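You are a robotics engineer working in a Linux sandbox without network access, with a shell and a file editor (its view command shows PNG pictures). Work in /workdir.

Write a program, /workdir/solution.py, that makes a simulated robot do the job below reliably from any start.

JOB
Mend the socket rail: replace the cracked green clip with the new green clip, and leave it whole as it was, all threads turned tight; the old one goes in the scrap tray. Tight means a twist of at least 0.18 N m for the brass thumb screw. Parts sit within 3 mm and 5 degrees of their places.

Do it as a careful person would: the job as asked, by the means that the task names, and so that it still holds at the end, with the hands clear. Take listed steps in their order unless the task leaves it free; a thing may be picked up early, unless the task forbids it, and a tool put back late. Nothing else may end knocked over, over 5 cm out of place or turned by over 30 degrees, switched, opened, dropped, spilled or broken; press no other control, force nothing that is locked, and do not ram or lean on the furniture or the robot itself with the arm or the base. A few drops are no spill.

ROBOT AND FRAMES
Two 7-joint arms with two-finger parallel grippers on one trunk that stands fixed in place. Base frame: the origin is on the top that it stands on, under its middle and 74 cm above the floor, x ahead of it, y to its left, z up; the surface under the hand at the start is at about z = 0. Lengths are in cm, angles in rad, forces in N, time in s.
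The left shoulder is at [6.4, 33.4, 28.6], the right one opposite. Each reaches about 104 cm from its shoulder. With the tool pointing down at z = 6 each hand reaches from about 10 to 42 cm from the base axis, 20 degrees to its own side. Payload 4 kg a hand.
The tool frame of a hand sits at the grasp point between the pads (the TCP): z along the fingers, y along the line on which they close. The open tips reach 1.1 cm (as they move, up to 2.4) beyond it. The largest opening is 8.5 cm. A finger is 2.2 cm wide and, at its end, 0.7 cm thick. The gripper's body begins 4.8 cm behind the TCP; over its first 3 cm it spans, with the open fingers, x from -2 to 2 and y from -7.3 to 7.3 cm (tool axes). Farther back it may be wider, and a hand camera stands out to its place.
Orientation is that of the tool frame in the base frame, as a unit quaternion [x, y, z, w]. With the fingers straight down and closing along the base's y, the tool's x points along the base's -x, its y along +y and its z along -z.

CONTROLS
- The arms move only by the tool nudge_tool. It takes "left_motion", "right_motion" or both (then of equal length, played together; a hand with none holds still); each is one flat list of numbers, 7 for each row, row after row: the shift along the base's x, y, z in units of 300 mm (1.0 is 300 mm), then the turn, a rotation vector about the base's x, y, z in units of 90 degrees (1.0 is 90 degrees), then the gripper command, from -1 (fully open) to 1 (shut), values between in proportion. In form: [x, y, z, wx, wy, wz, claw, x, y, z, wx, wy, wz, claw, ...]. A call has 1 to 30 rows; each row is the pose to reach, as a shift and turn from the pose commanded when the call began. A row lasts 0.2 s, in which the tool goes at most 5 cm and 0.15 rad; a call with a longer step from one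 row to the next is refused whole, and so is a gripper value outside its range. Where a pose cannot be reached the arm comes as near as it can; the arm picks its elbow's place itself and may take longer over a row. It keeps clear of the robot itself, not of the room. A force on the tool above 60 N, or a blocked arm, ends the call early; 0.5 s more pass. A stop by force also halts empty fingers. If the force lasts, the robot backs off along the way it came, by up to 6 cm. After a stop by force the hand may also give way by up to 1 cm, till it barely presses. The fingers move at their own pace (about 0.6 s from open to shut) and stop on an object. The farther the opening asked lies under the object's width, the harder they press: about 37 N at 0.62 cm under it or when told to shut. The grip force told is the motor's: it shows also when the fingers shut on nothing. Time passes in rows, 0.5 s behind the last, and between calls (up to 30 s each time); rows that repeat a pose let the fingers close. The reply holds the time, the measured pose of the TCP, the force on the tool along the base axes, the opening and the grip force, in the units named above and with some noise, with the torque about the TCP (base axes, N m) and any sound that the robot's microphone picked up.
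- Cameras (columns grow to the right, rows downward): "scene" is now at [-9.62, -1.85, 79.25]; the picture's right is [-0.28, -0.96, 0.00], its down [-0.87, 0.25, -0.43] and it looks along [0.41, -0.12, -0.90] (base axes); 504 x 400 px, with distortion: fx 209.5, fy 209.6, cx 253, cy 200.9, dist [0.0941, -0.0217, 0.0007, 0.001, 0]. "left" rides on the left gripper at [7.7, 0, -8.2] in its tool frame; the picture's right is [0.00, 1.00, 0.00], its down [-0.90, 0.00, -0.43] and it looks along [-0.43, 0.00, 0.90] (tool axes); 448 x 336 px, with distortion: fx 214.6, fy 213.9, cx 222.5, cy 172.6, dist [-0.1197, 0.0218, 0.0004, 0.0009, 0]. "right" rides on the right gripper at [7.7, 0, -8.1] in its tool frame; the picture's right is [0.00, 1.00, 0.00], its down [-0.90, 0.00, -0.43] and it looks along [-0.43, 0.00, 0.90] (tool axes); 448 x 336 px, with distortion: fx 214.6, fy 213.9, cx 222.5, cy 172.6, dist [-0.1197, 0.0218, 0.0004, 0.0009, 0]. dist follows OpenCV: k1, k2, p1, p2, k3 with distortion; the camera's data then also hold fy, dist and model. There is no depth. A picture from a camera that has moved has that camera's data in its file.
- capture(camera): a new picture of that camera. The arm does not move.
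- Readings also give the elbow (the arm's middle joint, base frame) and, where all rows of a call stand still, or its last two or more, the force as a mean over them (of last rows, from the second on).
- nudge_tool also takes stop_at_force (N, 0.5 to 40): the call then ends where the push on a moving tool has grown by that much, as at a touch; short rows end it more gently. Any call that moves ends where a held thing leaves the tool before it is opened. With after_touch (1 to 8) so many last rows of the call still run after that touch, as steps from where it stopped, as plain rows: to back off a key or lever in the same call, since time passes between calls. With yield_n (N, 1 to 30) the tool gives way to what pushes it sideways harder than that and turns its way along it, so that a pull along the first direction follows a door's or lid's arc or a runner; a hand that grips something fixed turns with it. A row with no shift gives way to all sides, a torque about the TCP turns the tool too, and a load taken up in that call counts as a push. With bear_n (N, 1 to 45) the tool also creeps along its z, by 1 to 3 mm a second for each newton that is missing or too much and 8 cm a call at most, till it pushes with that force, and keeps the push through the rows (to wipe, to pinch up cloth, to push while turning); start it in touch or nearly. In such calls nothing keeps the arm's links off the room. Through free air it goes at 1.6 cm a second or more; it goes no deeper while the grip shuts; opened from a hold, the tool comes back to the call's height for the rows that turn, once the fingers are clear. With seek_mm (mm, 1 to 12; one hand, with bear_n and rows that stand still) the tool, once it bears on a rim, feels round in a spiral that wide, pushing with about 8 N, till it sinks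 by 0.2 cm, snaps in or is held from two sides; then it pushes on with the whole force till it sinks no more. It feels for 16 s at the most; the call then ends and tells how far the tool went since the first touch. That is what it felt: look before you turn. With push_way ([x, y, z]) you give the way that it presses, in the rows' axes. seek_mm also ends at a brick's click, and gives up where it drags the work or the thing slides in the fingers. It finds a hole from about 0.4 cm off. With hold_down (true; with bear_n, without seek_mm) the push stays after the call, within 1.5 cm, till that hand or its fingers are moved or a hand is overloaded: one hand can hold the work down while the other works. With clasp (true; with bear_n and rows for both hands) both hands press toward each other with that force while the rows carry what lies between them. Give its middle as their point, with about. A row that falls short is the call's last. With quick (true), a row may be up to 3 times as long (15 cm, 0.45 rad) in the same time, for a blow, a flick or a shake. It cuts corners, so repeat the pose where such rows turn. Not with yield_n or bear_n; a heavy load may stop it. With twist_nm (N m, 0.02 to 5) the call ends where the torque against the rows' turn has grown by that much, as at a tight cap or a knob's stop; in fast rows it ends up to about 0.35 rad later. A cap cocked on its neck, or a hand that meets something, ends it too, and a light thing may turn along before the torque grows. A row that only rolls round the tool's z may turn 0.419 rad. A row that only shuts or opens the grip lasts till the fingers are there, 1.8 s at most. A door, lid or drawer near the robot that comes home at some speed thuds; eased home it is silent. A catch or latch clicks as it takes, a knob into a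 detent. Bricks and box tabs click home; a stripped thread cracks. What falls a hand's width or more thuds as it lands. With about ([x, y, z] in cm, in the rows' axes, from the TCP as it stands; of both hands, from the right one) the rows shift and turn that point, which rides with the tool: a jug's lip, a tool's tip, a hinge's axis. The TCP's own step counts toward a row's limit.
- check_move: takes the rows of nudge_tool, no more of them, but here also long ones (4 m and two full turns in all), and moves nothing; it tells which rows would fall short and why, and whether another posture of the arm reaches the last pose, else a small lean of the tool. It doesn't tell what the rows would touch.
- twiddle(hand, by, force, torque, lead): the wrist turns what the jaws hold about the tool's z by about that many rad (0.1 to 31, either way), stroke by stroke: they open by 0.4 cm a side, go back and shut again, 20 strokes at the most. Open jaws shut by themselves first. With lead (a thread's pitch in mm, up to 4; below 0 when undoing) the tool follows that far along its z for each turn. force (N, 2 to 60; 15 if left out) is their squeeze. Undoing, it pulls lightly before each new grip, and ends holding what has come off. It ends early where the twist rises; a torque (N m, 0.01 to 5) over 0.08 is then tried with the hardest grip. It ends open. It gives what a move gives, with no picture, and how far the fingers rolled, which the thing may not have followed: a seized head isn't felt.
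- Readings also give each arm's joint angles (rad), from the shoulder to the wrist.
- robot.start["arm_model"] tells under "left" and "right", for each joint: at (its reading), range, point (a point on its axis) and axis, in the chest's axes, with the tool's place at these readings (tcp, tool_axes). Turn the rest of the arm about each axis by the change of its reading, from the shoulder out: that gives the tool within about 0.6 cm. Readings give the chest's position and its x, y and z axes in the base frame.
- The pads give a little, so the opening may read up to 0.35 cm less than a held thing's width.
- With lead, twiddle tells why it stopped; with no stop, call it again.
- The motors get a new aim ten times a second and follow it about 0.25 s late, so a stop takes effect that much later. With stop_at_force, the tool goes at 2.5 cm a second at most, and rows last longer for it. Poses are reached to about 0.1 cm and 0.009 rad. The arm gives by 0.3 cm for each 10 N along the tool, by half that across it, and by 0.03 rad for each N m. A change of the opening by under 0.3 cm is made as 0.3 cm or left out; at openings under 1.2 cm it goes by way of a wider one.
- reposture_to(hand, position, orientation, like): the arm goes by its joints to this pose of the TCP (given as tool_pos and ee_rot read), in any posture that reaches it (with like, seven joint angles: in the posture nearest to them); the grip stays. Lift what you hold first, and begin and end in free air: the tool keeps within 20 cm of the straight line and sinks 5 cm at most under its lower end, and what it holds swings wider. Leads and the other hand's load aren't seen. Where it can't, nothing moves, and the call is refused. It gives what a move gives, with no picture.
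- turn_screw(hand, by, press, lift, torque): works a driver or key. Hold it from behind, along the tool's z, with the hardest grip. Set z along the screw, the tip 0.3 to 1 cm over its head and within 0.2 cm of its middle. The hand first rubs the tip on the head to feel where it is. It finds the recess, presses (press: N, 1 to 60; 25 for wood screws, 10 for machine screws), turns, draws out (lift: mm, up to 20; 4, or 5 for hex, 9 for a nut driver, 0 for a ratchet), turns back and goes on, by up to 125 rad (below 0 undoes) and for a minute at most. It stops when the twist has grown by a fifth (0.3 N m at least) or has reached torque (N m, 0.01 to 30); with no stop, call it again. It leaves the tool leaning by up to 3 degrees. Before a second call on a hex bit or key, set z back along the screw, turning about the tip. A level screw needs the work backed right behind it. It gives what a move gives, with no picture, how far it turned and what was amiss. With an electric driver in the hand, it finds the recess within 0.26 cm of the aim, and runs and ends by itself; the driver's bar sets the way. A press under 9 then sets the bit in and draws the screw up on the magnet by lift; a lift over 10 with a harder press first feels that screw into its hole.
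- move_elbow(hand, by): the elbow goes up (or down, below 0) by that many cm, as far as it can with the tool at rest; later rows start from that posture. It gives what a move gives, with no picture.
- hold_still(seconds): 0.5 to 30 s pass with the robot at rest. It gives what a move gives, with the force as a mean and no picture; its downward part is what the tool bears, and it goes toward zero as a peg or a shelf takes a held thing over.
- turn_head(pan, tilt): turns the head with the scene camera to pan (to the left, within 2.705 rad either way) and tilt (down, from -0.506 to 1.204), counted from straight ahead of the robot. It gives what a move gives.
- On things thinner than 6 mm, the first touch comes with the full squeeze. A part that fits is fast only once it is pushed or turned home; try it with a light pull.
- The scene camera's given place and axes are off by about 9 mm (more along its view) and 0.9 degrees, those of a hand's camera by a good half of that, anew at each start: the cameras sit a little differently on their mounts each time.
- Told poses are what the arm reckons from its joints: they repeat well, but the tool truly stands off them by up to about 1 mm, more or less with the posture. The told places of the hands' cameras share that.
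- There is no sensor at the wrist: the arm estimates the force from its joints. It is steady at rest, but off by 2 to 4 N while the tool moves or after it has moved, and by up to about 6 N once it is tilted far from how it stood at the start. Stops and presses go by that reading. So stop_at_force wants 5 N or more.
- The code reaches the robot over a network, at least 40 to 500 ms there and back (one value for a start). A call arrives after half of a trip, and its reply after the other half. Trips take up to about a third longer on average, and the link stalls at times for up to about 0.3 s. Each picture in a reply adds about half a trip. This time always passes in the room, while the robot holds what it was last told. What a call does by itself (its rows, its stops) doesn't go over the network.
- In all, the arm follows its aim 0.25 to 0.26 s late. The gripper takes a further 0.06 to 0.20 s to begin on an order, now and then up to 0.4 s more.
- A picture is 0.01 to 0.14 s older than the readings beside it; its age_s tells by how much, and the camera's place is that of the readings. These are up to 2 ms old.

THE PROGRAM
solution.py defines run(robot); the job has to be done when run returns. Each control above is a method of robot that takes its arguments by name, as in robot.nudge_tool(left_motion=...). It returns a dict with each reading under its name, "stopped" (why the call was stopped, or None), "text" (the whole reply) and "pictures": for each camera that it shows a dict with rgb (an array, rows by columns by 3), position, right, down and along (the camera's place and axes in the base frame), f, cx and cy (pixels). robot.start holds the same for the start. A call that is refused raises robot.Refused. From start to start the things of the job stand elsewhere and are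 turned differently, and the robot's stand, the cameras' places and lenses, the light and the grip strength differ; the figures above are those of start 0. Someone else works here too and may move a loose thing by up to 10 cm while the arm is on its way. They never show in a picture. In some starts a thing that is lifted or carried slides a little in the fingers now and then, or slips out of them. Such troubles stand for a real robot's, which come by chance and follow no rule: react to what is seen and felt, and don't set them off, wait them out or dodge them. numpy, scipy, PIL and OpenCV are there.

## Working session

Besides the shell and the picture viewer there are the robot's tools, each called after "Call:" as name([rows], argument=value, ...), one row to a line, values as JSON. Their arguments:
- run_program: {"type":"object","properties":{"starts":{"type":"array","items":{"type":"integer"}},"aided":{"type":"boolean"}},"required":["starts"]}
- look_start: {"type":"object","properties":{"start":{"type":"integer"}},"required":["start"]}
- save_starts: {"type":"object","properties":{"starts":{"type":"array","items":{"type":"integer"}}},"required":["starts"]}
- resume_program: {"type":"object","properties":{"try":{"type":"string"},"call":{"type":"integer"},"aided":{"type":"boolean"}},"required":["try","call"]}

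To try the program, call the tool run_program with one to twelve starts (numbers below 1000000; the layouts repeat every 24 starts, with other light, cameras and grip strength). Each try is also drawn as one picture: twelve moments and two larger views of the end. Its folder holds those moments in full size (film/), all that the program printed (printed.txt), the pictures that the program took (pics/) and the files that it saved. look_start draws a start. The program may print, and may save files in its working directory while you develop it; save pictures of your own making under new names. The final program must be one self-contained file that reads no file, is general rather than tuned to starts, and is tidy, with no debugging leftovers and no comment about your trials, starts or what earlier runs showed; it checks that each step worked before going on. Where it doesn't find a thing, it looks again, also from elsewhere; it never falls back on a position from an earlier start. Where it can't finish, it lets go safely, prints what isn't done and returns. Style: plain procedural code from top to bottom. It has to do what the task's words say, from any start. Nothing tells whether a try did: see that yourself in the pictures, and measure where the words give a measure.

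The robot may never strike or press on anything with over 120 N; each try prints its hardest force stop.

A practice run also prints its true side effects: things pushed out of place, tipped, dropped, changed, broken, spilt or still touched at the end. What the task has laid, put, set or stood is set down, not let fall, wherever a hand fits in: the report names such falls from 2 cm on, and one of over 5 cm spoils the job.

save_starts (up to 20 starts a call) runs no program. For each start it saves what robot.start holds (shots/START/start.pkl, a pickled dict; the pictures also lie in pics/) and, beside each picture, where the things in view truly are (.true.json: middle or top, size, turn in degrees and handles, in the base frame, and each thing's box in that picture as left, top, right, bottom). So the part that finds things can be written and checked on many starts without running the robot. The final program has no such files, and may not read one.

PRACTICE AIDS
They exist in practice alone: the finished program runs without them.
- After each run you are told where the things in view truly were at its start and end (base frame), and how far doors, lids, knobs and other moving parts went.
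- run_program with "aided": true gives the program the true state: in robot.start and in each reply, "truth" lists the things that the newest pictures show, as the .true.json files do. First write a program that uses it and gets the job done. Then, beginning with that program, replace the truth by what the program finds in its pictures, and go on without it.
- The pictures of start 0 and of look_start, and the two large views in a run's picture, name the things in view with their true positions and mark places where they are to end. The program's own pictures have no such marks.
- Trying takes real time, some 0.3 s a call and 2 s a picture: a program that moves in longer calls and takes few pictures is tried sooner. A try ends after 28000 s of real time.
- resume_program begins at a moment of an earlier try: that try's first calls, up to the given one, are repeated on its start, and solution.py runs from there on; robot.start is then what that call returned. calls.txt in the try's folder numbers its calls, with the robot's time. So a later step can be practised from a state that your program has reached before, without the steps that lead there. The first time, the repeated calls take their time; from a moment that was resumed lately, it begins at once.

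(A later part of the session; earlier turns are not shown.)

```bash
cd /workdir && cat src/d_*.py
```

```text
# ---------------------------------------------------------------- keeping track of things

def over(w, name, place, margin=0):
    return name in w.on and all(abs(inv(where(w, name)) @ place)[:2, 3] < SHAPES[name][0].half[:2] + margin)


def ground(w, name, place):
    """What a loose part rests on at this place."""
    for clip in ('cracked', 'new') if name == 'green socket' else ():
        if norm((where(w, clip) - place)[:2, 3]) < 0.8 and lean_of(place) < 0.5:
            return clip
    return 'board' if over(w, 'board', place) else 'tray' if over(w, 'tray', place) else 'table'


def landmark(w, name):
    """What to look at in order to find a thing: for a socket on a clip, that clip."""
    return w.on[name] if w.on[name] in CLIPS else name


def resting(w, place, on):
    return pose(*place[:2, 3], where(w, on)[2, 3] + TOPS[on], yaw_of(place))


def vacant(w, name, place):
    """Whether a thing could be at this place; two clips, or a clip and the end stop, cannot share one."""
    blocks = {*CLIPS, 'stop'}
    return name not in blocks or all(apart(where(w, other), place)[0] > 3 for other in blocks & set(w.on) - {name})


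def candidates(w, view, name, around, spread):
    """Rough poses within `spread` of `around` at which a thing may be, each with what it would rest on."""
    for level in (0, BOARD_TOP) if name in PARTS else [around[2, 3]]:
        best = spot(w, view, name, pose(*around[:2, 3], level, yaw_of(around)), spread)
        for turn in () if best is None else (0, np.pi / 2) if name in PARTS else [0]:
            guess = best @ pose(yaw=turn)
            if guess[:3, 0] @ around[:3, 0] < 0 and name != 'leaflet':
                guess = guess @ pose(yaw=np.pi)
            on = ground(w, name, guess) if name in PARTS else None
            yield resting(w, guess, on) if on else guess, on


def see(w, view, name, spread=0):
    """Update where a thing is from a view: close to where it was, or else within `spread`. False if it isn't seen."""
    around, on = where(w, name if name in w.on else 'board'), None
    place, support = fit(w, view, name, around) if name in w.on else (None, 0)
    if spread and support < (0.65 if name == 'cracked' else 0.8):
        to_beat = support + 0.1
        for guess, below in candidates(w, view, name, around, spread):
            found, match = fit(w, view, name, fit(w, view, name, guess, 0.8)[0])
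            merit = match - 0.08 * abs(found[:3, 1] @ around[:3, 0])
            if merit > to_beat and vacant(w, name, found):
                place, support, on, to_beat = found, match, below, merit
    if support < (0.4 if name in ('leaflet', 'cracked', 'tray') else 0.55):
        return False
    if name == 'cracked' and near(place, around, 0.8, 0.2):  # its broken outline cannot tell so slight a turn
        place = pose(*place[:3, 3], yaw_of(around))
    note(w, name, place, on)
    return True


def pin(w, view, mark):
    """A dark hole is a sharper landmark than an outline: if it shows well, shift what carries it to fit it."""
    place, support = fit(w, view, mark, where(w, mark))
    if support > 0.75:
        note(w, w.on[mark], pose(*(place - where(w, mark))[:3, 3]) @ where(w, w.on[mark]))


def look(w, hand, name):
    """Look with a hand's camera for a thing, and for the board if that is close by. False if the thing isn't seen."""
    view = capture(w, hand)
    if over(w, 'board', where(w, hand), 10) and see(w, view, 'board'):
        pin(w, view, 'hole')
    elif rides(w, name, 'board'):
        return False
    if name == 'board' or toppled(w, name):
        return True
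    seen = see(w, view, name, 0 if engaged(w, name) or name == 'tray' else 14)
    if seen and w.on['green socket'] == name and not engaged(w, name):
        pin(w, view, 'green socket')
    return seen


def search(w, name):
    """Look for a thing from more and more places until a hand's camera has seen it from close by; gives that view."""
    last = where(w, name if name in w.on else 'board')[:2, 3]
    behind_arms = [top[:2] * 1.45 for top in SHOULDER.values()]
    ring = [last + 22 * np.array([np.cos(angle), np.sin(angle)]) for angle in np.arange(6) * np.pi / 3]
    points = [last] * (name in w.on) + sorted(behind_arms, key=lambda point: norm(point - last))[:1] + ring
    for skip, point in product((0, 5), points):
        hand = visit(w, point, 20, skip=skip)
        if not any(see(w, capture(w, camera), name, 70) for camera in (hand, 'scene') if camera):
            continue
        hand = visit(w, where(w, name)[:2, 3], 12 if name in CLIPS else 18, skip=skip)
        if hand:
            view = capture(w, hand)
            if name != 'board' and rides(w, name, 'board'):
                see(w, view, 'board')
            if see(w, view, name, 12):
                return view
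    raise RuntimeError(f'the {TITLES[name]} is nowhere to be seen')


def views_round(w, point):
    """Slanting views of a point from several sides."""
    views = []
    for _ in range(4):
        shun = [point + (0, 0, 20)] + [view.eye[:3, 3] for view in views]
        views.append(capture(w, visit(w, point, 12, shun=shun) or 'scene'))
    return views


def socket_on_stud(w, views):
    """Whether the green socket stands on a clip. The new clip is found afresh, as the socket may have struck it."""
    if not toppled(w, 'new'):
        see(w, max(views, key=lambda view: fit(w, view, 'new', where(w, 'new'))[1]), 'new', 5)
    for clip, view in product(('new', 'cracked'), views):
        if not toppled(w, clip):
            seated = imagine(w, 'green socket', clip, pose(z=CLIP_TOP))
            place = where(seated, 'green socket')
            found, support = fit(seated, view, 'green socket', place)
            if support > 0.75 and apart(found, place)[0] < 0.6:
                note(w, 'green socket', place, clip)
                return True
    return False


def recover(w, name):
    """Find a part that has fallen, however it lies; the socket may have come off its clip."""
    for _ in range(4):
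        last = where(w, name)
        views = views_round(w, last[:3, 3])
        if name == 'green socket' and socket_on_stud(w, views):
            return
        note(w, name, last, 'table')
        place, score = lie_of(w, views, name)
        if name == 'green socket':  # it is round, so its y may as well be level
            place = place @ pose(yaw=np.arctan2(place[2, 1], place[2, 0]))
        if score > 0.012:
            note(w, name, place, ground(w, name, place))
            if not toppled(w, name):
                note(w, name, resting(w, place, w.on[name]))
            if apart(place, last)[0] < 7:
                break
    else:
        raise RuntimeError(f'the {TITLES[name]} has fallen and is nowhere to be seen')
    if name == 'new' and w.on['green socket'] != 'cracked':
        recover(w, 'green socket')


# ---------------------------------------------------------------- handling things

def lying_grasps(w, name, half):
    """Ways to hold a toppled part from any side that is up, with the tips past its middle; a socket also endwise."""
    place = where(w, name)
    axes, depth = ((0, 1, 2), 1.0) if name == 'green socket' else ((0, 1), 0.3)
    axis, side, pitch, shift = grid(axes, (0, np.pi), np.arange(42) * 0.15, (-0.7, 0, 0.7)).T
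    across = pose(0, 0, half[2], yaw=(axis == 0) * np.pi / 2, roll=(axis == 2) * np.pi / 2)
    tools, widths = place @ across @ pose(yaw=side, pitch=pitch) @ pose(shift, 0, depth), 2 * half[axis.astype(int)]
    tilt, skew = lean_of(tools @ DOWN), abs(tools[:, 2, 1])
    tools[:, 2, 3] = np.maximum(tools[:, 2, 3], TOPS[w.on[name]] + 0.3 + 1.1 * np.sin(tilt))
    tools = inv(place) @ tools @ pose(z=-finger_reach(widths))
    usable = (tilt < 1.1) & (skew < 0.45)
    return tools[usable], widths[usable], (tilt + 4 * skew + 5 * abs(shift))[usable]


def grasps(w, name):
    """Ways to hold a thing: tool poses in its frame, its width between the fingers, and how awkward each way is."""
    half = np.max([solid.half for solid in SHAPES[name]], 0)
    if toppled(w, name):
        return lying_grasps(w, name, half)
    if name == 'screw':
        yaws, pitches, tips = np.arange(12) * np.pi / 6, np.arange(-3, 4) * 0.04, 2.8
    elif name == 'green socket':
        yaws, pitches, tips = np.arange(8) * np.pi / 4, (0, 0.2, 0.4), 1.5
    else:
        yaws, pitches, tips = np.arange(4) * np.pi / 2, np.arange(-5, 6) * 0.15, 0.55
    yaw, pitch = grid(yaws, pitches).T
    widths = 2 * np.where(abs(np.cos(yaw)) > 0.7, half[1], half[0])
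    height = tips + 0.6 * np.cos(pitch) + 0.8 * abs(np.sin(pitch))
    tools = pose(0, 0, height, yaw, -pitch) @ DOWN @ pose(z=0.6 - finger_reach(widths))
    leaning = abs(pitch) * (60 if name == 'screw' else 3) + (pitch < 0)
    return tools, widths, leaning + (widths > 2 * half[1]) * (6 if name == 'stop' else 1)


def effort(w, name, places):
    """How awkward it is to hold a thing at each of the places: hands x grasps x places, infinite where impossible."""
    tools, widths, awkward = grasps(w, name)
    spins = pose(yaw=np.arange(0, 2 * np.pi, 0.4 if name == 'screw' else 7))
    costs = np.full((2, len(tools), len(places)), np.inf)
    for (h, hand), width in product(enumerate(HANDS), set(widths)):
        at = (np.asarray(places)[None] @ tools[widths == width, None]).reshape(-1, 4, 4)
        balls, span = np.vstack(hand_balls(width + SLACK) @ spins), stretch(hand, at)
        fingers, body = (np.minimum(*(clearance(w, hand, each, balls[part], name, True) for each in (at, at @ HOVER)))
                         for part in (balls[:, 3] < 1, balls[:, 3] >= 1))
        cost = np.maximum([5 * (0.3 - fingers), 1.5 - body, (30 - span) / 8, (span - 70) / 6], 0).sum(0)
        costs[h, widths == width] = np.where(np.minimum(fingers, body) < 0, np.inf, cost).reshape(-1, len(places))
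    return costs + awkward[:, None] / 2


def free_places(w, name, point):
    """Places on the table round a point, in line with the board, that leave room for a thing and the fingers."""
    board = where(w, 'board')
    places = board @ pose(*grid(np.arange(-45, 46, 3), np.r_[-44.7:-8:3, 8.7:30:3]).T)
    feet = [corners(w, each) for each in ('board', 'tray', 'leaflet', 'new')] + [solid.corners for solid in TRUNK]
    feet = np.vstack(feet)
    sides = ConvexHull(feet[feet[:, 2] < 0.5, :2]).equations
    on_table = (places[:, :2, 3] @ sides[:, :2].T + sides[:, 2]).max(1) < 0
    places = places[on_table & (room_around(w, places[:, :3, 3] + (0, 0, 1), TRUNK, name) > 4.4)]
    distance = norm(places[:, :2, 3] - point[:2], axis=1)
    return places[np.argsort(distance)[:50]], np.sort(distance)[:50]


def can_carry(w, hand, name, grasp, width, goal):
    start, end = (above(w, name, place) @ grasp for place in (where(w, name), goal))
    return route(imagine(w, name, hand, inv(grasp)), hand, start, end, width) is not None


def above(w, name, place):
    """Where a carried thing is just clear of a place."""
    return pose(z=1.1 + HANGS.get(name, 0) + 2.6 * (ground(w, name, place) == 'tray')) @ place


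def approach(w, name, goals, extra=0.0, sliding=False):
    """Put open fingers round a thing, in a grasp that also suits one of the goals (all of them, for sliding).

    Gives the grip: its hand, grasp and width, the goal's number, and how the thing rests. None if no grasp serves.
    """
    tools, widths, _ = grasps(w, name)
    setbacks, only_hidden = np.zeros((2, len(tools), 1)), False
    if sliding:
        setbacks[:, widths > widths.min()] = np.inf
    for _ in range(14):
        place, mark = where(w, name), landmark(w, name)
        costs = effort(w, name, np.r_[[place], goals()])
        there = costs[..., 1:].max(2, keepdims=True) if sliding else costs[..., 1:] + extra
        costs = costs[..., :1] + there + setbacks + [way_to(w, hand, place @ tools)[:, None] for hand in HANDS]
        h, g, goal = np.unravel_index(costs.argmin(), costs.shape)
        if costs[h, g, goal] == np.inf:
            return None
        hand, grasp = HANDS[h], tools[g]
        park(w, OTHER[hand])
        if name != 'screw' and not sliding and not can_carry(w, hand, name, grasp, widths[g], goals()[goal]):
            setbacks[h, g] += 3
        elif not travel(w, hand, place @ grasp @ HOVER, widths[g] + SLACK):
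            setbacks[h, g] += 10
        elif not look(w, hand, mark) and not only_hidden:
            setbacks[h, g] += 1
            search(w, 'board')
            if not engaged(w, mark):
                search(w, mark)
            only_hidden = near(where(w, name), place, 0.8, 0.15)
        elif near(where(w, name), place, 0.8, 0.15):
            target = where(w, name) @ grasp
            if glide(w, hand, target @ HOVER) and glide(w, hand, target, 0.5, stop_at_force=9):
                return SimpleNamespace(name=name, hand=hand, grasp=grasp, width=widths[g], goal=goal,
                                       on=w.on[name], toppled=toppled(w, name))
            setbacks[h, near(tools, grasp, 3, 0.1 if w.told['stopped'] else 0.35)] += 2
            glide(w, hand, target @ HOVER)
    raise RuntimeError(f'the fingers do not get round the {TITLES[name]}')


def settle(w, hand, target):
    """Take out what is left of the tool's error."""
    return near(where(w, hand), target, 0.08, 0.01) or glide(w, hand, target)


def holding(w, grip):
    misfit = abs(w.told[grip.hand + '_gripper_width'] - grip.width)
    return misfit < (0.6 if grip.toppled else 0.35) and w.told[grip.hand + '_grip_force'] > 8


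def take(w, name, goals, extra=0.0, sliding=False):
    """Grip a thing as approach() chooses. Gives the grip, or None."""
    for _ in range(4):
        grip = approach(w, name, goals, extra, sliding)
        if grip is None:
            return None
        set_jaws(w, grip.hand, grip.width - SQUEEZE)
        if holding(w, grip):
            note(w, name, where(w, grip.hand) @ inv(grip.grasp), grip.hand)
            return grip
        withdraw(w, grip.hand, max(grip.width, w.told[grip.hand + '_gripper_width']))
        if grip.toppled:
            recover(w, name)
            return None
        see(w, search(w, 'board'), landmark(w, name), 20)
    raise RuntimeError(f'the {TITLES[name]} cannot be gripped')


def withdraw(w, hand, width):
    set_jaws(w, hand, min(width + SLACK, WIDE_OPEN))
    glide(w, hand, where(w, hand) @ HOVER, 1.5)


def release(w, grip, on):
    """Let go of a thing that now rests on `on`, and back off."""
    note(w, grip.name, resting(w, where(w, grip.name), on), on)
    if grip.name == 'stop':
        note(w, 'screw', where(w, 'stop') @ SCREW_IN_STOP)
    withdraw(w, grip.hand, grip.width)


def lower(w, grip, place):
    """Lower the held thing until it rests on a place; a socket feels about for its stud. False if it stays high."""
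    shifts, leeway = [(0, 0)], 1.2
    if grip.name == 'green socket':
        shifts, leeway = [(0, 0), (0.35, 0), (-0.35, 0), (0, 0.35), (0, -0.35), (0.7, 0), (-0.7, 0)], 0.8
    for x, y in shifts:
        aim = place @ pose(*apply(pose(yaw=yaw_of(grip.grasp)), [(x, y, 0)])[0])
        settle(w, grip.hand, above(w, grip.name, aim) @ grip.grasp)
        glide(w, grip.hand, aim @ grip.grasp, 0.25, stop_at_force=7)
        if near(where(w, grip.name), aim, leeway, 0.05):
            return True
        glide(w, grip.hand, above(w, grip.name, aim) @ grip.grasp, 0.5)
    return False


def set_down(w, grip, on, goal):
    """Carry the held thing to its goal on `on` and let go. Failing that, put it back, or find it if it has fallen."""
    hand, name, origin = grip.hand, grip.name, where(w, grip.name)

    def bring_over(place):
        return holding(w, grip) and travel(w, hand, above(w, name, place) @ grip.grasp) and holding(w, grip)

    glide(w, hand, above(w, name, origin) @ grip.grasp, 0.5)
    if name == 'stop':
        note(w, 'screw', where(w, 'stop') @ SCREW_IN_STOP @ pose(z=-HANGS['stop']))
    for _ in range(3):
        place = goal()
        if bring_over(place) and (on == 'table' or look(w, hand, on)) and near(goal(), place, 0.8, 0.15):
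            if lower(w, grip, goal()) and holding(w, grip):
                release(w, grip, on)
                if grip.toppled or not look(w, hand, landmark(w, name)):
                    recover(w, name)
                return w.on[name] == on and not toppled(w, name)
    if bring_over(origin) and lower(w, grip, origin):
        release(w, grip, grip.on)
        search(w, 'board' if on == 'table' else on)
    elif holding(w, grip):
        raise RuntimeError(f'the {TITLES[name]} cannot be set down')
    else:
        release(w, grip, ground(w, name, where(w, name)))
    recover(w, name)
    return False


def stopovers(w, name, goals, extra):
    """Places on the table where a thing can be gripped anew, and their costs; a toppled one is turned up for them."""
    places, distance = free_places(w, name, (where(w, name) + goals[0])[:3, 3] / 2)
    upright = imagine(w, name, 'table', places[0])
    onward = (effort(upright, name, goals) + extra).min(2, keepdims=True)
    costs = (effort(upright, name, places) + onward).min((0, 1)) + distance / 20
    if not toppled(w, name):
        return places, costs
    up = where(w, name)[2]
    k, lean, yaw = grid(np.argsort(costs)[:20:2], (0, 0.4, 0.8, np.pi / 2), np.arange(8) * np.pi / 4).T
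    poses = places[k.astype(int)] @ pose(yaw=yaw, pitch=-lean) @ pose(yaw=-np.arctan2(up[1], up[0]))
    poses[:, 2, 3] -= np.hstack(clouds_of(name, poses))[..., 2].min(1)
    return poses, costs[k.astype(int)] + 8 * np.sqrt(lean)


def carry(w, name, on, goals, extra=0.0):
    """Lift a thing and set it down on `on` at the handiest of the goals, by way of the table if need be."""
    for _ in range(10):
        support, targets = on, goals
        grip = None if toppled(w, name) else take(w, name, goals, extra)
        if grip is None:
            places, costs = stopovers(w, name, goals(), extra)
            support, targets = 'table', lambda: places
            grip = take(w, name, targets, costs)
        if grip is None:
            continue
        arrived = set_down(w, grip, support, lambda: targets()[grip.goal])
        if (arrived and targets is goals) or w.on[name] == on == 'tray':
            return grip.hand
    raise RuntimeError(f'the {TITLES[name]} cannot be brought to its place')


def slide(w, name, along):
    """Slide a clip along the rail's line, in stages if need be, and check that the board has not simply come along."""
    stage = along
    for _ in range(8):
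        grip = take(w, name, lambda: on_rail(w, np.linspace(along_rail(w, name), stage, 6)), sliding=True)
        if grip is None:
            stage += 0.4 * (along_rail(w, name) - stage)
            continue
        start, end = on_rail(w, np.array([along_rail(w, name), stage])) @ grip.grasp
        follow(w, grip.hand, np.r_[line(where(w, grip.hand), start, 0.3), line(start, end, 0.5)], stop_at_force=12)
        left_at, stage = resting(w, where(w, name), 'board'), along
        release(w, grip, 'board')
        if not look(w, grip.hand, name):
            search(w, 'board')
            note(w, name, left_at)
        if near(where(w, name), on_rail(w, along), 0.4, 0.1):
            return
    raise RuntimeError(f'the {TITLES[name]} does not slide to its place')
```

```bash
cd /workdir && cat src/e_*.py; cat dev/pp.py; ls runs/050_start554 runs/050_start554/pics | tail -40
```

```text
# ---------------------------------------------------------------- the steps of the job

def find_board(w, view):
    guess = spot(w, view, 'board', pose(30, 0, 0, -np.pi / 2), 65)
    board, support = (None, 0) if guess is None else fit(w, view, 'board', guess, 1.0)
    if support < 0.6:
        return False
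    lane = grid(np.arange(3, 17, 0.5), (-1, 0, 1), [BOARD_TOP + 1])
    boards = board @ pose(yaw=np.array([0, np.pi]))
    bare = sample(tint(view, 'wood'), project(view, apply(boards, lane))).mean(1)
    note(w, 'board', boards[bare.argmax()])
    for name, along in [*SEATS.items(), ('hole', HOLE)]:
        note(w, name, on_rail(w, along), 'board')
    for clip, colour in zip(SEATS, SOCKETS):
        note(w, colour + ' socket', where(w, clip) @ pose(z=CLIP_TOP), clip)
    note(w, 'screw', on_rail(w, HOLE) @ pose(z=-HANGS['stop']), 'stop')
    return True


def survey(w):
    """Find everything, first roughly from the head and then closely, and calibrate the cameras."""
    open_views = {hand: [new_view(w, hand, w.told['pictures'][hand])] for hand in HANDS}
    for hand in HANDS:
        glide(w, hand, pose(z=max(34 - where(w, hand)[2, 3], 0)) @ where(w, hand), 3)
    pan, tilt = w.told['head pan, tilt']
    for turn in (0, 0.4, -0.4, 0.9, -0.9):
        if turn:
            w.told = w.robot.turn_head(pan=pan + turn, tilt=tilt)
        view = capture(w, 'scene')
        if ('board' in w.on or find_board(w, view)) and see(w, view, 'leaflet', 50):
            break
    else:
        raise RuntimeError('the board or the leaflet beside it is nowhere to be seen')
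    for name in ('tray', 'new'):
        see(w, view, name, 70)

    # There is a wall behind the leaflet; whichever way it runs, all that is known so far is on this side of it.
    angles = yaw_of(where(w, 'leaflet')) + np.pi / 2 + np.linspace(-0.5, 0.5, 7)
    w.wall_normals = np.c_[np.cos(angles), np.sin(angles)]
    robot = TRUNK + arm_solids(w, 'left') + arm_solids(w, 'right')
    w.wall_offsets = np.vstack([corners(w, name)[:, :2] @ w.wall_normals.T for name in w.on]
                               + [solid.corners[:, :2] @ w.wall_normals.T + solid.skin for solid in robot]).max(0) + 2

    rough = where(w, 'board')
    for hand in sorted(HANDS, key=lambda hand: -norm(rough[:2, 3] - SHOULDER[hand][:2])):
        for skip in (0, 5, 10, 15):
            visit(w, rough[:2, 3], 20, [hand], skip)
            open_views[hand].append(capture(w, hand))
            if calibrate(w, hand, open_views[hand]):
                break
        else:
            raise RuntimeError(f'the {hand} camera does not make out its fingers')
    search(w, 'board')
    correction = where(w, 'board') @ inv(rough)
    if near(where(w, 'board'), rough, 5, 0.1):
        w.trim['scene'] = inv(view.eye) @ correction @ view.eye
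        for name in {'leaflet', 'tray', 'new'} & set(w.on):
            note(w, name, correction @ where(w, name))
    for name in ('tray', 'new'):
        search(w, name)


def fetch_new_clip(w):
    """Stand the new clip beside the rail's open end, where it can be given the socket and be put on the rail."""
    places, distance = free_places(w, 'new', on_rail(w, ENTRY)[:3, 3])
    extra = distance / 6 + norm(places[:, :3, 3] - where(w, 'new')[:3, 3], axis=1) / 15
    for name, up in (('new', pose()), ('green socket', pose(z=CLIP_TOP))):
        costs = effort(w, name, np.r_[[on_rail(w, ENTRY)], places] @ up)
        extra = extra + (costs[..., :1] + costs[..., 1:]).min((0, 1))
    carry(w, 'new', 'table', lambda: places, extra)


def wind_wrist(w, hand, angle):
    """Roll the upright tool until the wrist stands at that angle from the middle of its range.

    An arm that is all folded up or stretched out has no room for turning, so there the tool leans a little.
    """
    tool, by = where(w, hand), angle - WRIST_SENSE[hand] * w.told[hand + '_joint angles'][6]
    tools = pose(*tool[:3, 3], yaw_of(tool) - np.linspace(0, by, int(abs(by) / 0.12) + 2)) @ DOWN
    pivot, span = pose(*tool[:3, 3], to_arm(hand, tools)[0, 0]), stretch(hand, tools)[0]
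    tools = pivot @ pose(pitch=(np.clip(span, 26, 72) - span) / WRIST) @ inv(pivot) @ tools
    follow(w, hand, np.r_[line(tool, tools[0], 1), tools[1:]])
    raise_elbow(w, hand)


def twiddle(w, hand, by, **limit):
    """Turn the screw between the fingers by an angle, or until a stop. Gives how far it went, and what stopped it."""
    way, turned = float(np.sign(by)), 0
    for _ in range(12):
        if w.told[hand + '_grip_force'] < 5:
            wind_wrist(w, hand, -1.5 * way)
        w.told = w.robot.twiddle(hand=hand, by=way * min(abs(by) - turned, 12), lead=way, force=25, **limit)
        w.jaws[hand] = max(w.told[hand + '_gripper_width'] - SQUEEZE * (w.told[hand + '_grip_force'] > 5), 0)
        if w.jaws[hand] == 0:
            raise RuntimeError('the thumb screw has got out of the fingers')
        turned += abs(w.told['fingers rolled'])
        if w.told['stopped'] or turned > abs(by) - 0.5:
            break
    return turned, w.told['stopped'] or ''


def unscrew(w, grip):
    """Turn the screw out of its thread. It is free, and stays held, once a light pull leaves the board behind."""
    hand = grip.hand
    for by in (THREAD + 2, 8, 8, 8):
        if 'come off' in twiddle(w, hand, -2)[1] or 'come off' in twiddle(w, hand, -by, torque=TIGHT / 2)[1]:
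            return
        start = where(w, hand)
        set_jaws(w, hand, grip.width - SQUEEZE)
        glide(w, hand, pose(z=0.55) @ start, 0.1)
        if holding(w, grip) and w.told[hand + '_ft_force'][2] > -4.7:
            return
        glide(w, hand, start, 0.1)
    raise RuntimeError('the thumb screw does not come out')


def draw_board_back(w, grip):
    """If the board has been pushed out of its place, draw it back by the screw that sits in it."""
    shift = (w.hole_at_first - where(w, 'hole'))[:2, 3]
    if norm(shift) > 0.35:
        set_jaws(w, grip.hand, grip.width - SQUEEZE)
        start = where(w, grip.hand)
        glide(w, grip.hand, pose(*shift) @ start, 0.15, stop_at_force=15)
        note(w, 'board', pose(*(where(w, grip.hand) - start)[:2, 3]) @ where(w, 'board'))
        set_jaws(w, grip.hand, grip.width + SLACK)


def screw_in(w, grip):
    """Start the screw and turn it in. True if it ran the length of its thread and then stands firm against a twist."""
    follow(w, grip.hand, where(w, grip.hand) @ pose(z=0.15, yaw=np.linspace(0.1, 1, 10)))
    total, _ = twiddle(w, grip.hand, 2)
    draw_board_back(w, grip)
    for _ in range(4):
        turned, reason = twiddle(w, grip.hand, max(1.4 * THREAD - total, 1), torque=TIGHT)
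        total += turned
        if 'torque' not in reason:
            break
        if turned < 0.3:
            return total > 0.75 * THREAD
    return False


def take_screw(w, along):
    grip = take(w, 'screw', lambda: [on_rail(w, along)])
    if grip is None:
        raise RuntimeError('the thumb screw is out of reach')
    return grip


def off_knob(w, hand, place):
    """The level shift from the knob of the held screw to a place."""
    return pose(*(place - where(w, hand) @ pose(z=1.2))[:2, 3])


def push_screw(w, hand, along):
    """Slide the end stop along the rail by the held screw, whose tip hangs just over the board, and lower the tip."""
    target = off_knob(w, hand, on_rail(w, along)) @ where(w, hand)
    if not glide(w, hand, target, 0.4, stop_at_force=12):
        target = where(w, hand)
    glide(w, hand, pose(z=-0.4) @ target, 0.1)


def leave_screw(w, grip, depth=0.0):
    """Let go of the screw, which stands in the end stop, and unwind the wrist."""
    along = along_rail(w, grip.hand)
    note(w, 'stop', on_rail(w, along) @ inv(SCREW_IN_STOP))
    note(w, 'screw', on_rail(w, along) @ pose(z=-depth), 'stop')
    withdraw(w, grip.hand, grip.width)
    wind_wrist(w, grip.hand, 0)


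def undo_screw(w):
    """Undo the screw and, without taking it out of the end stop, draw the stop off the rail by it."""
    for _ in range(3):
        grip = take_screw(w, HOLE + 3)
        unscrew(w, grip)
        if engaged(w, 'stop'):
            note(w, 'board', inv(off_knob(w, grip.hand, where(w, 'hole'))) @ where(w, 'board'))
            w.hole_at_first = where(w, 'hole')
        push_screw(w, grip.hand, HOLE + 3)
        leave_screw(w, grip)
        see(w, search(w, 'board'), 'stop', 6)
        if along_rail(w, 'stop') > ENTRY:
            return
    raise RuntimeError('the end stop does not come off the rail')


def set_stop_aside(w):
    places, distance = free_places(w, 'stop', on_rail(w, 17)[:3, 3])
    crowding = np.maximum(11 - norm(places[:, :3, 3] - where(w, 'new')[:3, 3], axis=1), 0)
    carry(w, 'stop', 'table', lambda: places, distance / 8 + crowding)


def slide_clips_off(w):
    slide(w, 'blue', 18.3)
    slide(w, 'orange', 14.3)
    slide(w, 'cracked', ENTRY)


def move_socket(w):
    carry(w, 'green socket', 'new', lambda: [where(w, 'new') @ pose(z=CLIP_TOP)])


def scrap_old_clip(w):
    carry(w, 'cracked', 'tray', lambda: where(w, 'tray') @ pose(z=TOPS['tray'], yaw=np.arange(12) * np.pi / 6))


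def slide_clips_on(w):
    carry(w, 'new', 'board', lambda: [on_rail(w, ENTRY)])
    if w.on['green socket'] != 'new':
        move_socket(w)
    for name, along in RETURNS.items():
        slide(w, name, along)


def refit_stop(w):
    """Stand the end stop behind the rail. If the screw leans in it, lifting the stop once more sets it upright."""
    for _ in range(3):
        hand = carry(w, 'stop', 'board', lambda: [on_rail(w, 12.6)])
        if look(w, hand, 'screw') and norm((w.at['screw'] - SCREW_IN_STOP)[:2, 3]) < 0.35:
            return


def tighten_screw(w):
    """Push the end stop home by its screw, and turn the screw into its hole until it is tight."""
    for _ in range(3):
        grip = take_screw(w, HOLE)
        glide(w, grip.hand, pose(z=0.3) @ where(w, grip.hand))
        push_screw(w, grip.hand, HOLE)
        if screw_in(w, grip):
            leave_screw(w, grip, HANGS['stop'])
            return
        unscrew(w, grip)
        push_screw(w, grip.hand, HOLE + 5)
        leave_screw(w, grip)
        refit_stop(w)
    raise RuntimeError('the thumb screw does not take its thread')


def check_rail(w):
    """Look over the rail. A clip that its neighbours now hide counts as where it was seen when it went on."""
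    view = search(w, 'board')
    for name, along in (*RETURNS.items(), ('screw', HOLE)):
        see(w, view, name)
        if norm((where(w, name) - on_rail(w, along))[:2, 3]) > 0.7:
            raise RuntimeError(f'the {TITLES[name]} is not in its place')


def clear_hands(w):
    for hand in HANDS:
        park(w, hand)


def let_go(w):
    """Set down whatever a hand still holds, right where it is, and lift the hand off it."""
    for hand in HANDS:
        if w.told[hand + '_grip_force'] > 8:
            glide(w, hand, pose(z=2.2 - where(w, hand)[2, 3]) @ where(w, hand), 0.3, stop_at_force=7)
        if where(w, hand)[2, 3] < 9:
            withdraw(w, hand, w.told[hand + '_gripper_width'])


STEPS = [('find the things', survey), ('undo the thumb screw', undo_screw), ('set the end stop aside', set_stop_aside),
         ('slide the clips off', slide_clips_off), ('fetch the new clip', fetch_new_clip),
         ('move the socket to the new clip', move_socket), ('scrap the cracked clip', scrap_old_clip),
         ('slide the clips on', slide_clips_on), ('put the end stop back', refit_stop),
         ('tighten the thumb screw', tighten_screw), ('check the rail', check_rail),
         ('take the hands clear', clear_hands)]


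def run(robot):
    w = SimpleNamespace(robot=robot, told=robot.start, on={}, at={}, jaws=dict.fromkeys(HANDS, WIDE_OPEN),
                        parked=dict.fromkeys(HANDS, False), trim=dict.fromkeys(HANDS + ('scene',), np.eye(4)))
    for number, (_, step) in enumerate(STEPS):
        try:
            step(w)
        except (RuntimeError, robot.Refused) as trouble:
            print(f'Stopped because {trouble}. Not done:', '; '.join(title for title, _ in STEPS[number:]))
            let_go(w)
            return
    print('The socket rail is mended.')
# pp.py rundir first last : the program's own pictures as a sheet
import sys,glob,os,cv2,numpy as np
from PIL import Image
fs=[f for f in sorted(glob.glob('/workdir/runs/%s/pics/*.png'%sys.argv[1].replace('_','_start'))) if int(sys.argv[2])<=int(os.path.basename(f)[:3])<=int(sys.argv[3])]
sc=float(os.environ.get('SC',.75));ims=[]
for f in fs:
    im=cv2.resize(np.array(Image.open(f).convert('RGB')),(int(448*sc),int(336*sc)));cv2.putText(im,os.path.basename(f)[:5],(4,16),0,.55,(255,0,255),2);ims.append(im)
c=min(len(ims),int(3.8/sc));ims+=[0*ims[0]]*(-len(ims)%c)
Image.fromarray(np.vstack([np.hstack(ims[k:k+c]) for k in range(0,len(ims),c)])).save('/workdir/pics/a.png')
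402_right.json
402_right.png
407_right.json
407_right.png
416_right.json
416_right.png
418_right.json
418_right.png
422_right.json
422_right.png
426_right.json
426_right.png
428_right.json
428_right.png
430_right.json
430_right.png
432_right.json
432_right.png
437_right.json
437_right.png
446_right.json
446_right.png
448_right.json
448_right.png
452_right.json
452_right.png
456_right.json
456_right.png
458_right.json
458_right.png
460_right.json
460_right.png
462_right.json
462_right.png
467_right.json
467_right.png
476_right.json
476_right.png
478_right.json
478_right.png
```

```bash
cd /workdir && ls runs/050_start554/pics/*.png | xargs -n1 basename | tr '\n' ' '; echo; ls runs/050_start554; sed -n 270,330p runs/050_start554/calls.txt | cut -c1-220
```

```text
000_left.png 000_right.png 000_scene.png 003_scene.png 009_left.png 018_right.png 021_right.png 023_right.png 027_right.png 029_right.png 035_left.png 038_left.png 046_right.png 076_right.png 078_right.png 083_right.png 097_right.png 100_right.png 105_right.png 108_right.png 113_right.png 124_right.png 129_right.png 138_right.png 141_right.png 150_right.png 159_right.png 168_right.png 177_left.png 189_left.png 192_left.png 200_left.png 204_left.png 211_right.png 219_right.png 224_right.png 228_right.png 235_right.png 239_right.png 241_right.png 250_right.png 256_left.png 264_left.png 266_left.png 274_left.png 281_right.png 289_right.png 292_right.png 300_right.png 305_right.png 306_right.png 308_right.png 314_right.png 319_right.png 320_right.png 323_right.png 329_right.png 333_right.png 334_right.png 337_right.png 341_right.png 343_right.png 346_right.png 349_right.png 353_right.png 355_right.png 364_right.png 366_right.png 370_right.png 372_right.png 375_right.png 377_right.png 381_right.png 383_right.png 386_right.png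 388_right.png 392_right.png 396_right.png 398_right.png 400_right.png 402_right.png 407_right.png 416_right.png 418_right.png 422_right.png 426_right.png 428_right.png 430_right.png 432_right.png 437_right.png 446_right.png 448_right.png 452_right.png 456_right.png 458_right.png 460_right.png 462_right.png 467_right.png 476_right.png 478_right.png 
calls.txt
film
film.png
pics
printed.txt
solution.py
270 666.4 s nudge_tool
271 668.2 s nudge_tool
272 668.4 s capture
273 668.7 s capture
274 670.8 s nudge_tool
275 670.9 s capture
276 672.2 s nudge_tool
277 675.6 s nudge_tool
278 677.2 s nudge_tool
279 678.9 s nudge_tool
280 680.7 s nudge_tool
281 680.8 s capture
282 682.0 s nudge_tool
283 684.5 s nudge_tool
284 686.3 s nudge_tool
285 688.2 s nudge_tool
286 688.3 s capture
287 688.7 s capture
288 690.7 s nudge_tool
289 690.8 s capture
290 692.0 s nudge_tool
291 695.6 s nudge_tool
292 697.2 s nudge_tool
293 698.9 s nudge_tool
294 700.6 s nudge_tool
295 700.7 s capture
296 703.1 s nudge_tool
297 705.0 s nudge_tool
298 706.8 s nudge_tool
299 707.0 s capture
300 707.3 s capture
301 709.4 s nudge_tool
302 711.0 s nudge_tool
303 711.2 s capture
304 713.7 s nudge_tool
305 715.8 s nudge_tool
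306 717.8 s nudge_tool
307 718.0 s capture
308 720.0 s nudge_tool
309 720.2 s capture
310 722.5 s nudge_tool
311 724.6 s nudge_tool
312 724.8 s capture
313 727.5 s nudge_tool
314 727.7 s capture
315 730.1 s nudge_tool
316 732.6 s nudge_tool
317 733.9 s move_elbow
318 734.1 s capture
319 736.3 s nudge_tool
320 736.4 s capture
321 737.7 s nudge_tool
322 741.1 s nudge_tool
323 742.8 s nudge_tool
324 744.5 s nudge_tool
325 746.3 s nudge_tool
326 748.6 s nudge_tool
327 750.9 s nudge_tool
328 753.0 s nudge_tool
329 753.2 s capture
330 755.2 s nudge_tool
```

```bash
cd /workdir && SC=0.6 python dev/pp.py 050_554 219 349
```

```text
(no output)
```

View /workdir/pics/a.png

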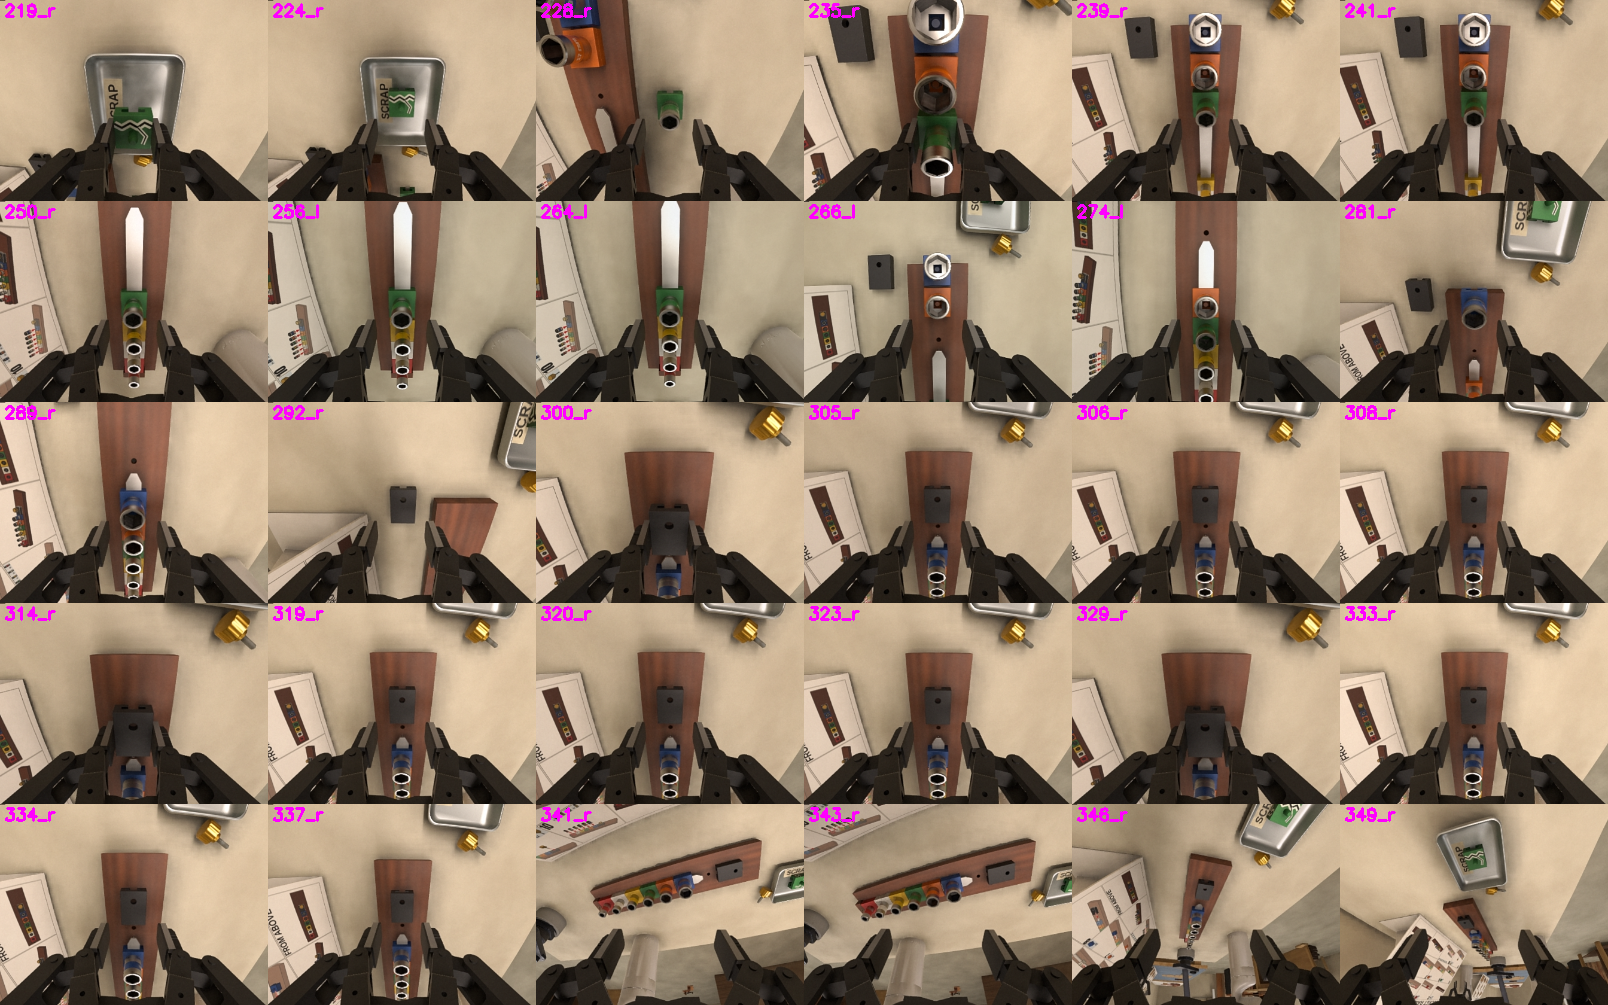

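```bash
cd /workdir && SC=0.85 python dev/pp.py 050_554 46 150; sed -n 60,125p runs/050_start554/calls.txt | awk '{printf "%s:%s:%s ", $1,$2,$4}'
```

```text
60:264.2:capture 61:266.3:nudge_tool 62:266.4:capture 63:268.8:nudge_tool 64:271.5:nudge_tool 65:273.9:nudge_tool 66:274.1:capture 67:275.3:nudge_tool 68:278.8:nudge_tool 69:280.6:nudge_tool 70:282.3:nudge_tool 71:284.6:nudge_tool 72:286.9:nudge_tool 73:288.7:nudge_tool 74:290.5:nudge_tool 75:293.0:nudge_tool 76:295.3:nudge_tool 77:297.5:nudge_tool 78:299.4:nudge_tool 79:299.5:capture 80:301.7:nudge_tool 81:303.8:nudge_tool 82:303.9:capture 83:306.5:nudge_tool 84:309.0:nudge_tool 85:311.4:nudge_tool 86:311.6:capture 87:313.7:nudge_tool 88:315.8:nudge_tool 89:316.0:capture 90:324.1:nudge_tool 91:326.3:nudge_tool 92:328.2:nudge_tool 93:328.4:capture 94:329.6:nudge_tool 95:332.9:nudge_tool 96:335.2:nudge_tool 97:336.9:nudge_tool 98:339.9:nudge_tool 99:342.4:nudge_tool 100:344.6:nudge_tool 101:346.5:nudge_tool 102:348.4:nudge_tool 103:348.6:capture 104:350.9:nudge_tool 105:352.9:nudge_tool 106:355.0:nudge_tool 107:356.8:nudge_tool 108:357.0:capture 109:358.4:nudge_tool 110:361.7:nudge_tool 111:363.4:nudge_tool 112:368.2:nudge_tool 113:371.5:nudge_tool 114:373.1:nudge_tool 115:375.0:nudge_tool 116:375.1:capture 117:377.2:nudge_tool 118:378.9:nudge_tool 119:379.0:capture 120:380.3:nudge_tool 121:383.7:nudge_tool 122:385.6:nudge_tool 123:390.4:nudge_tool 124:393.7:nudge_tool 125:395.3:nudge_tool 
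```

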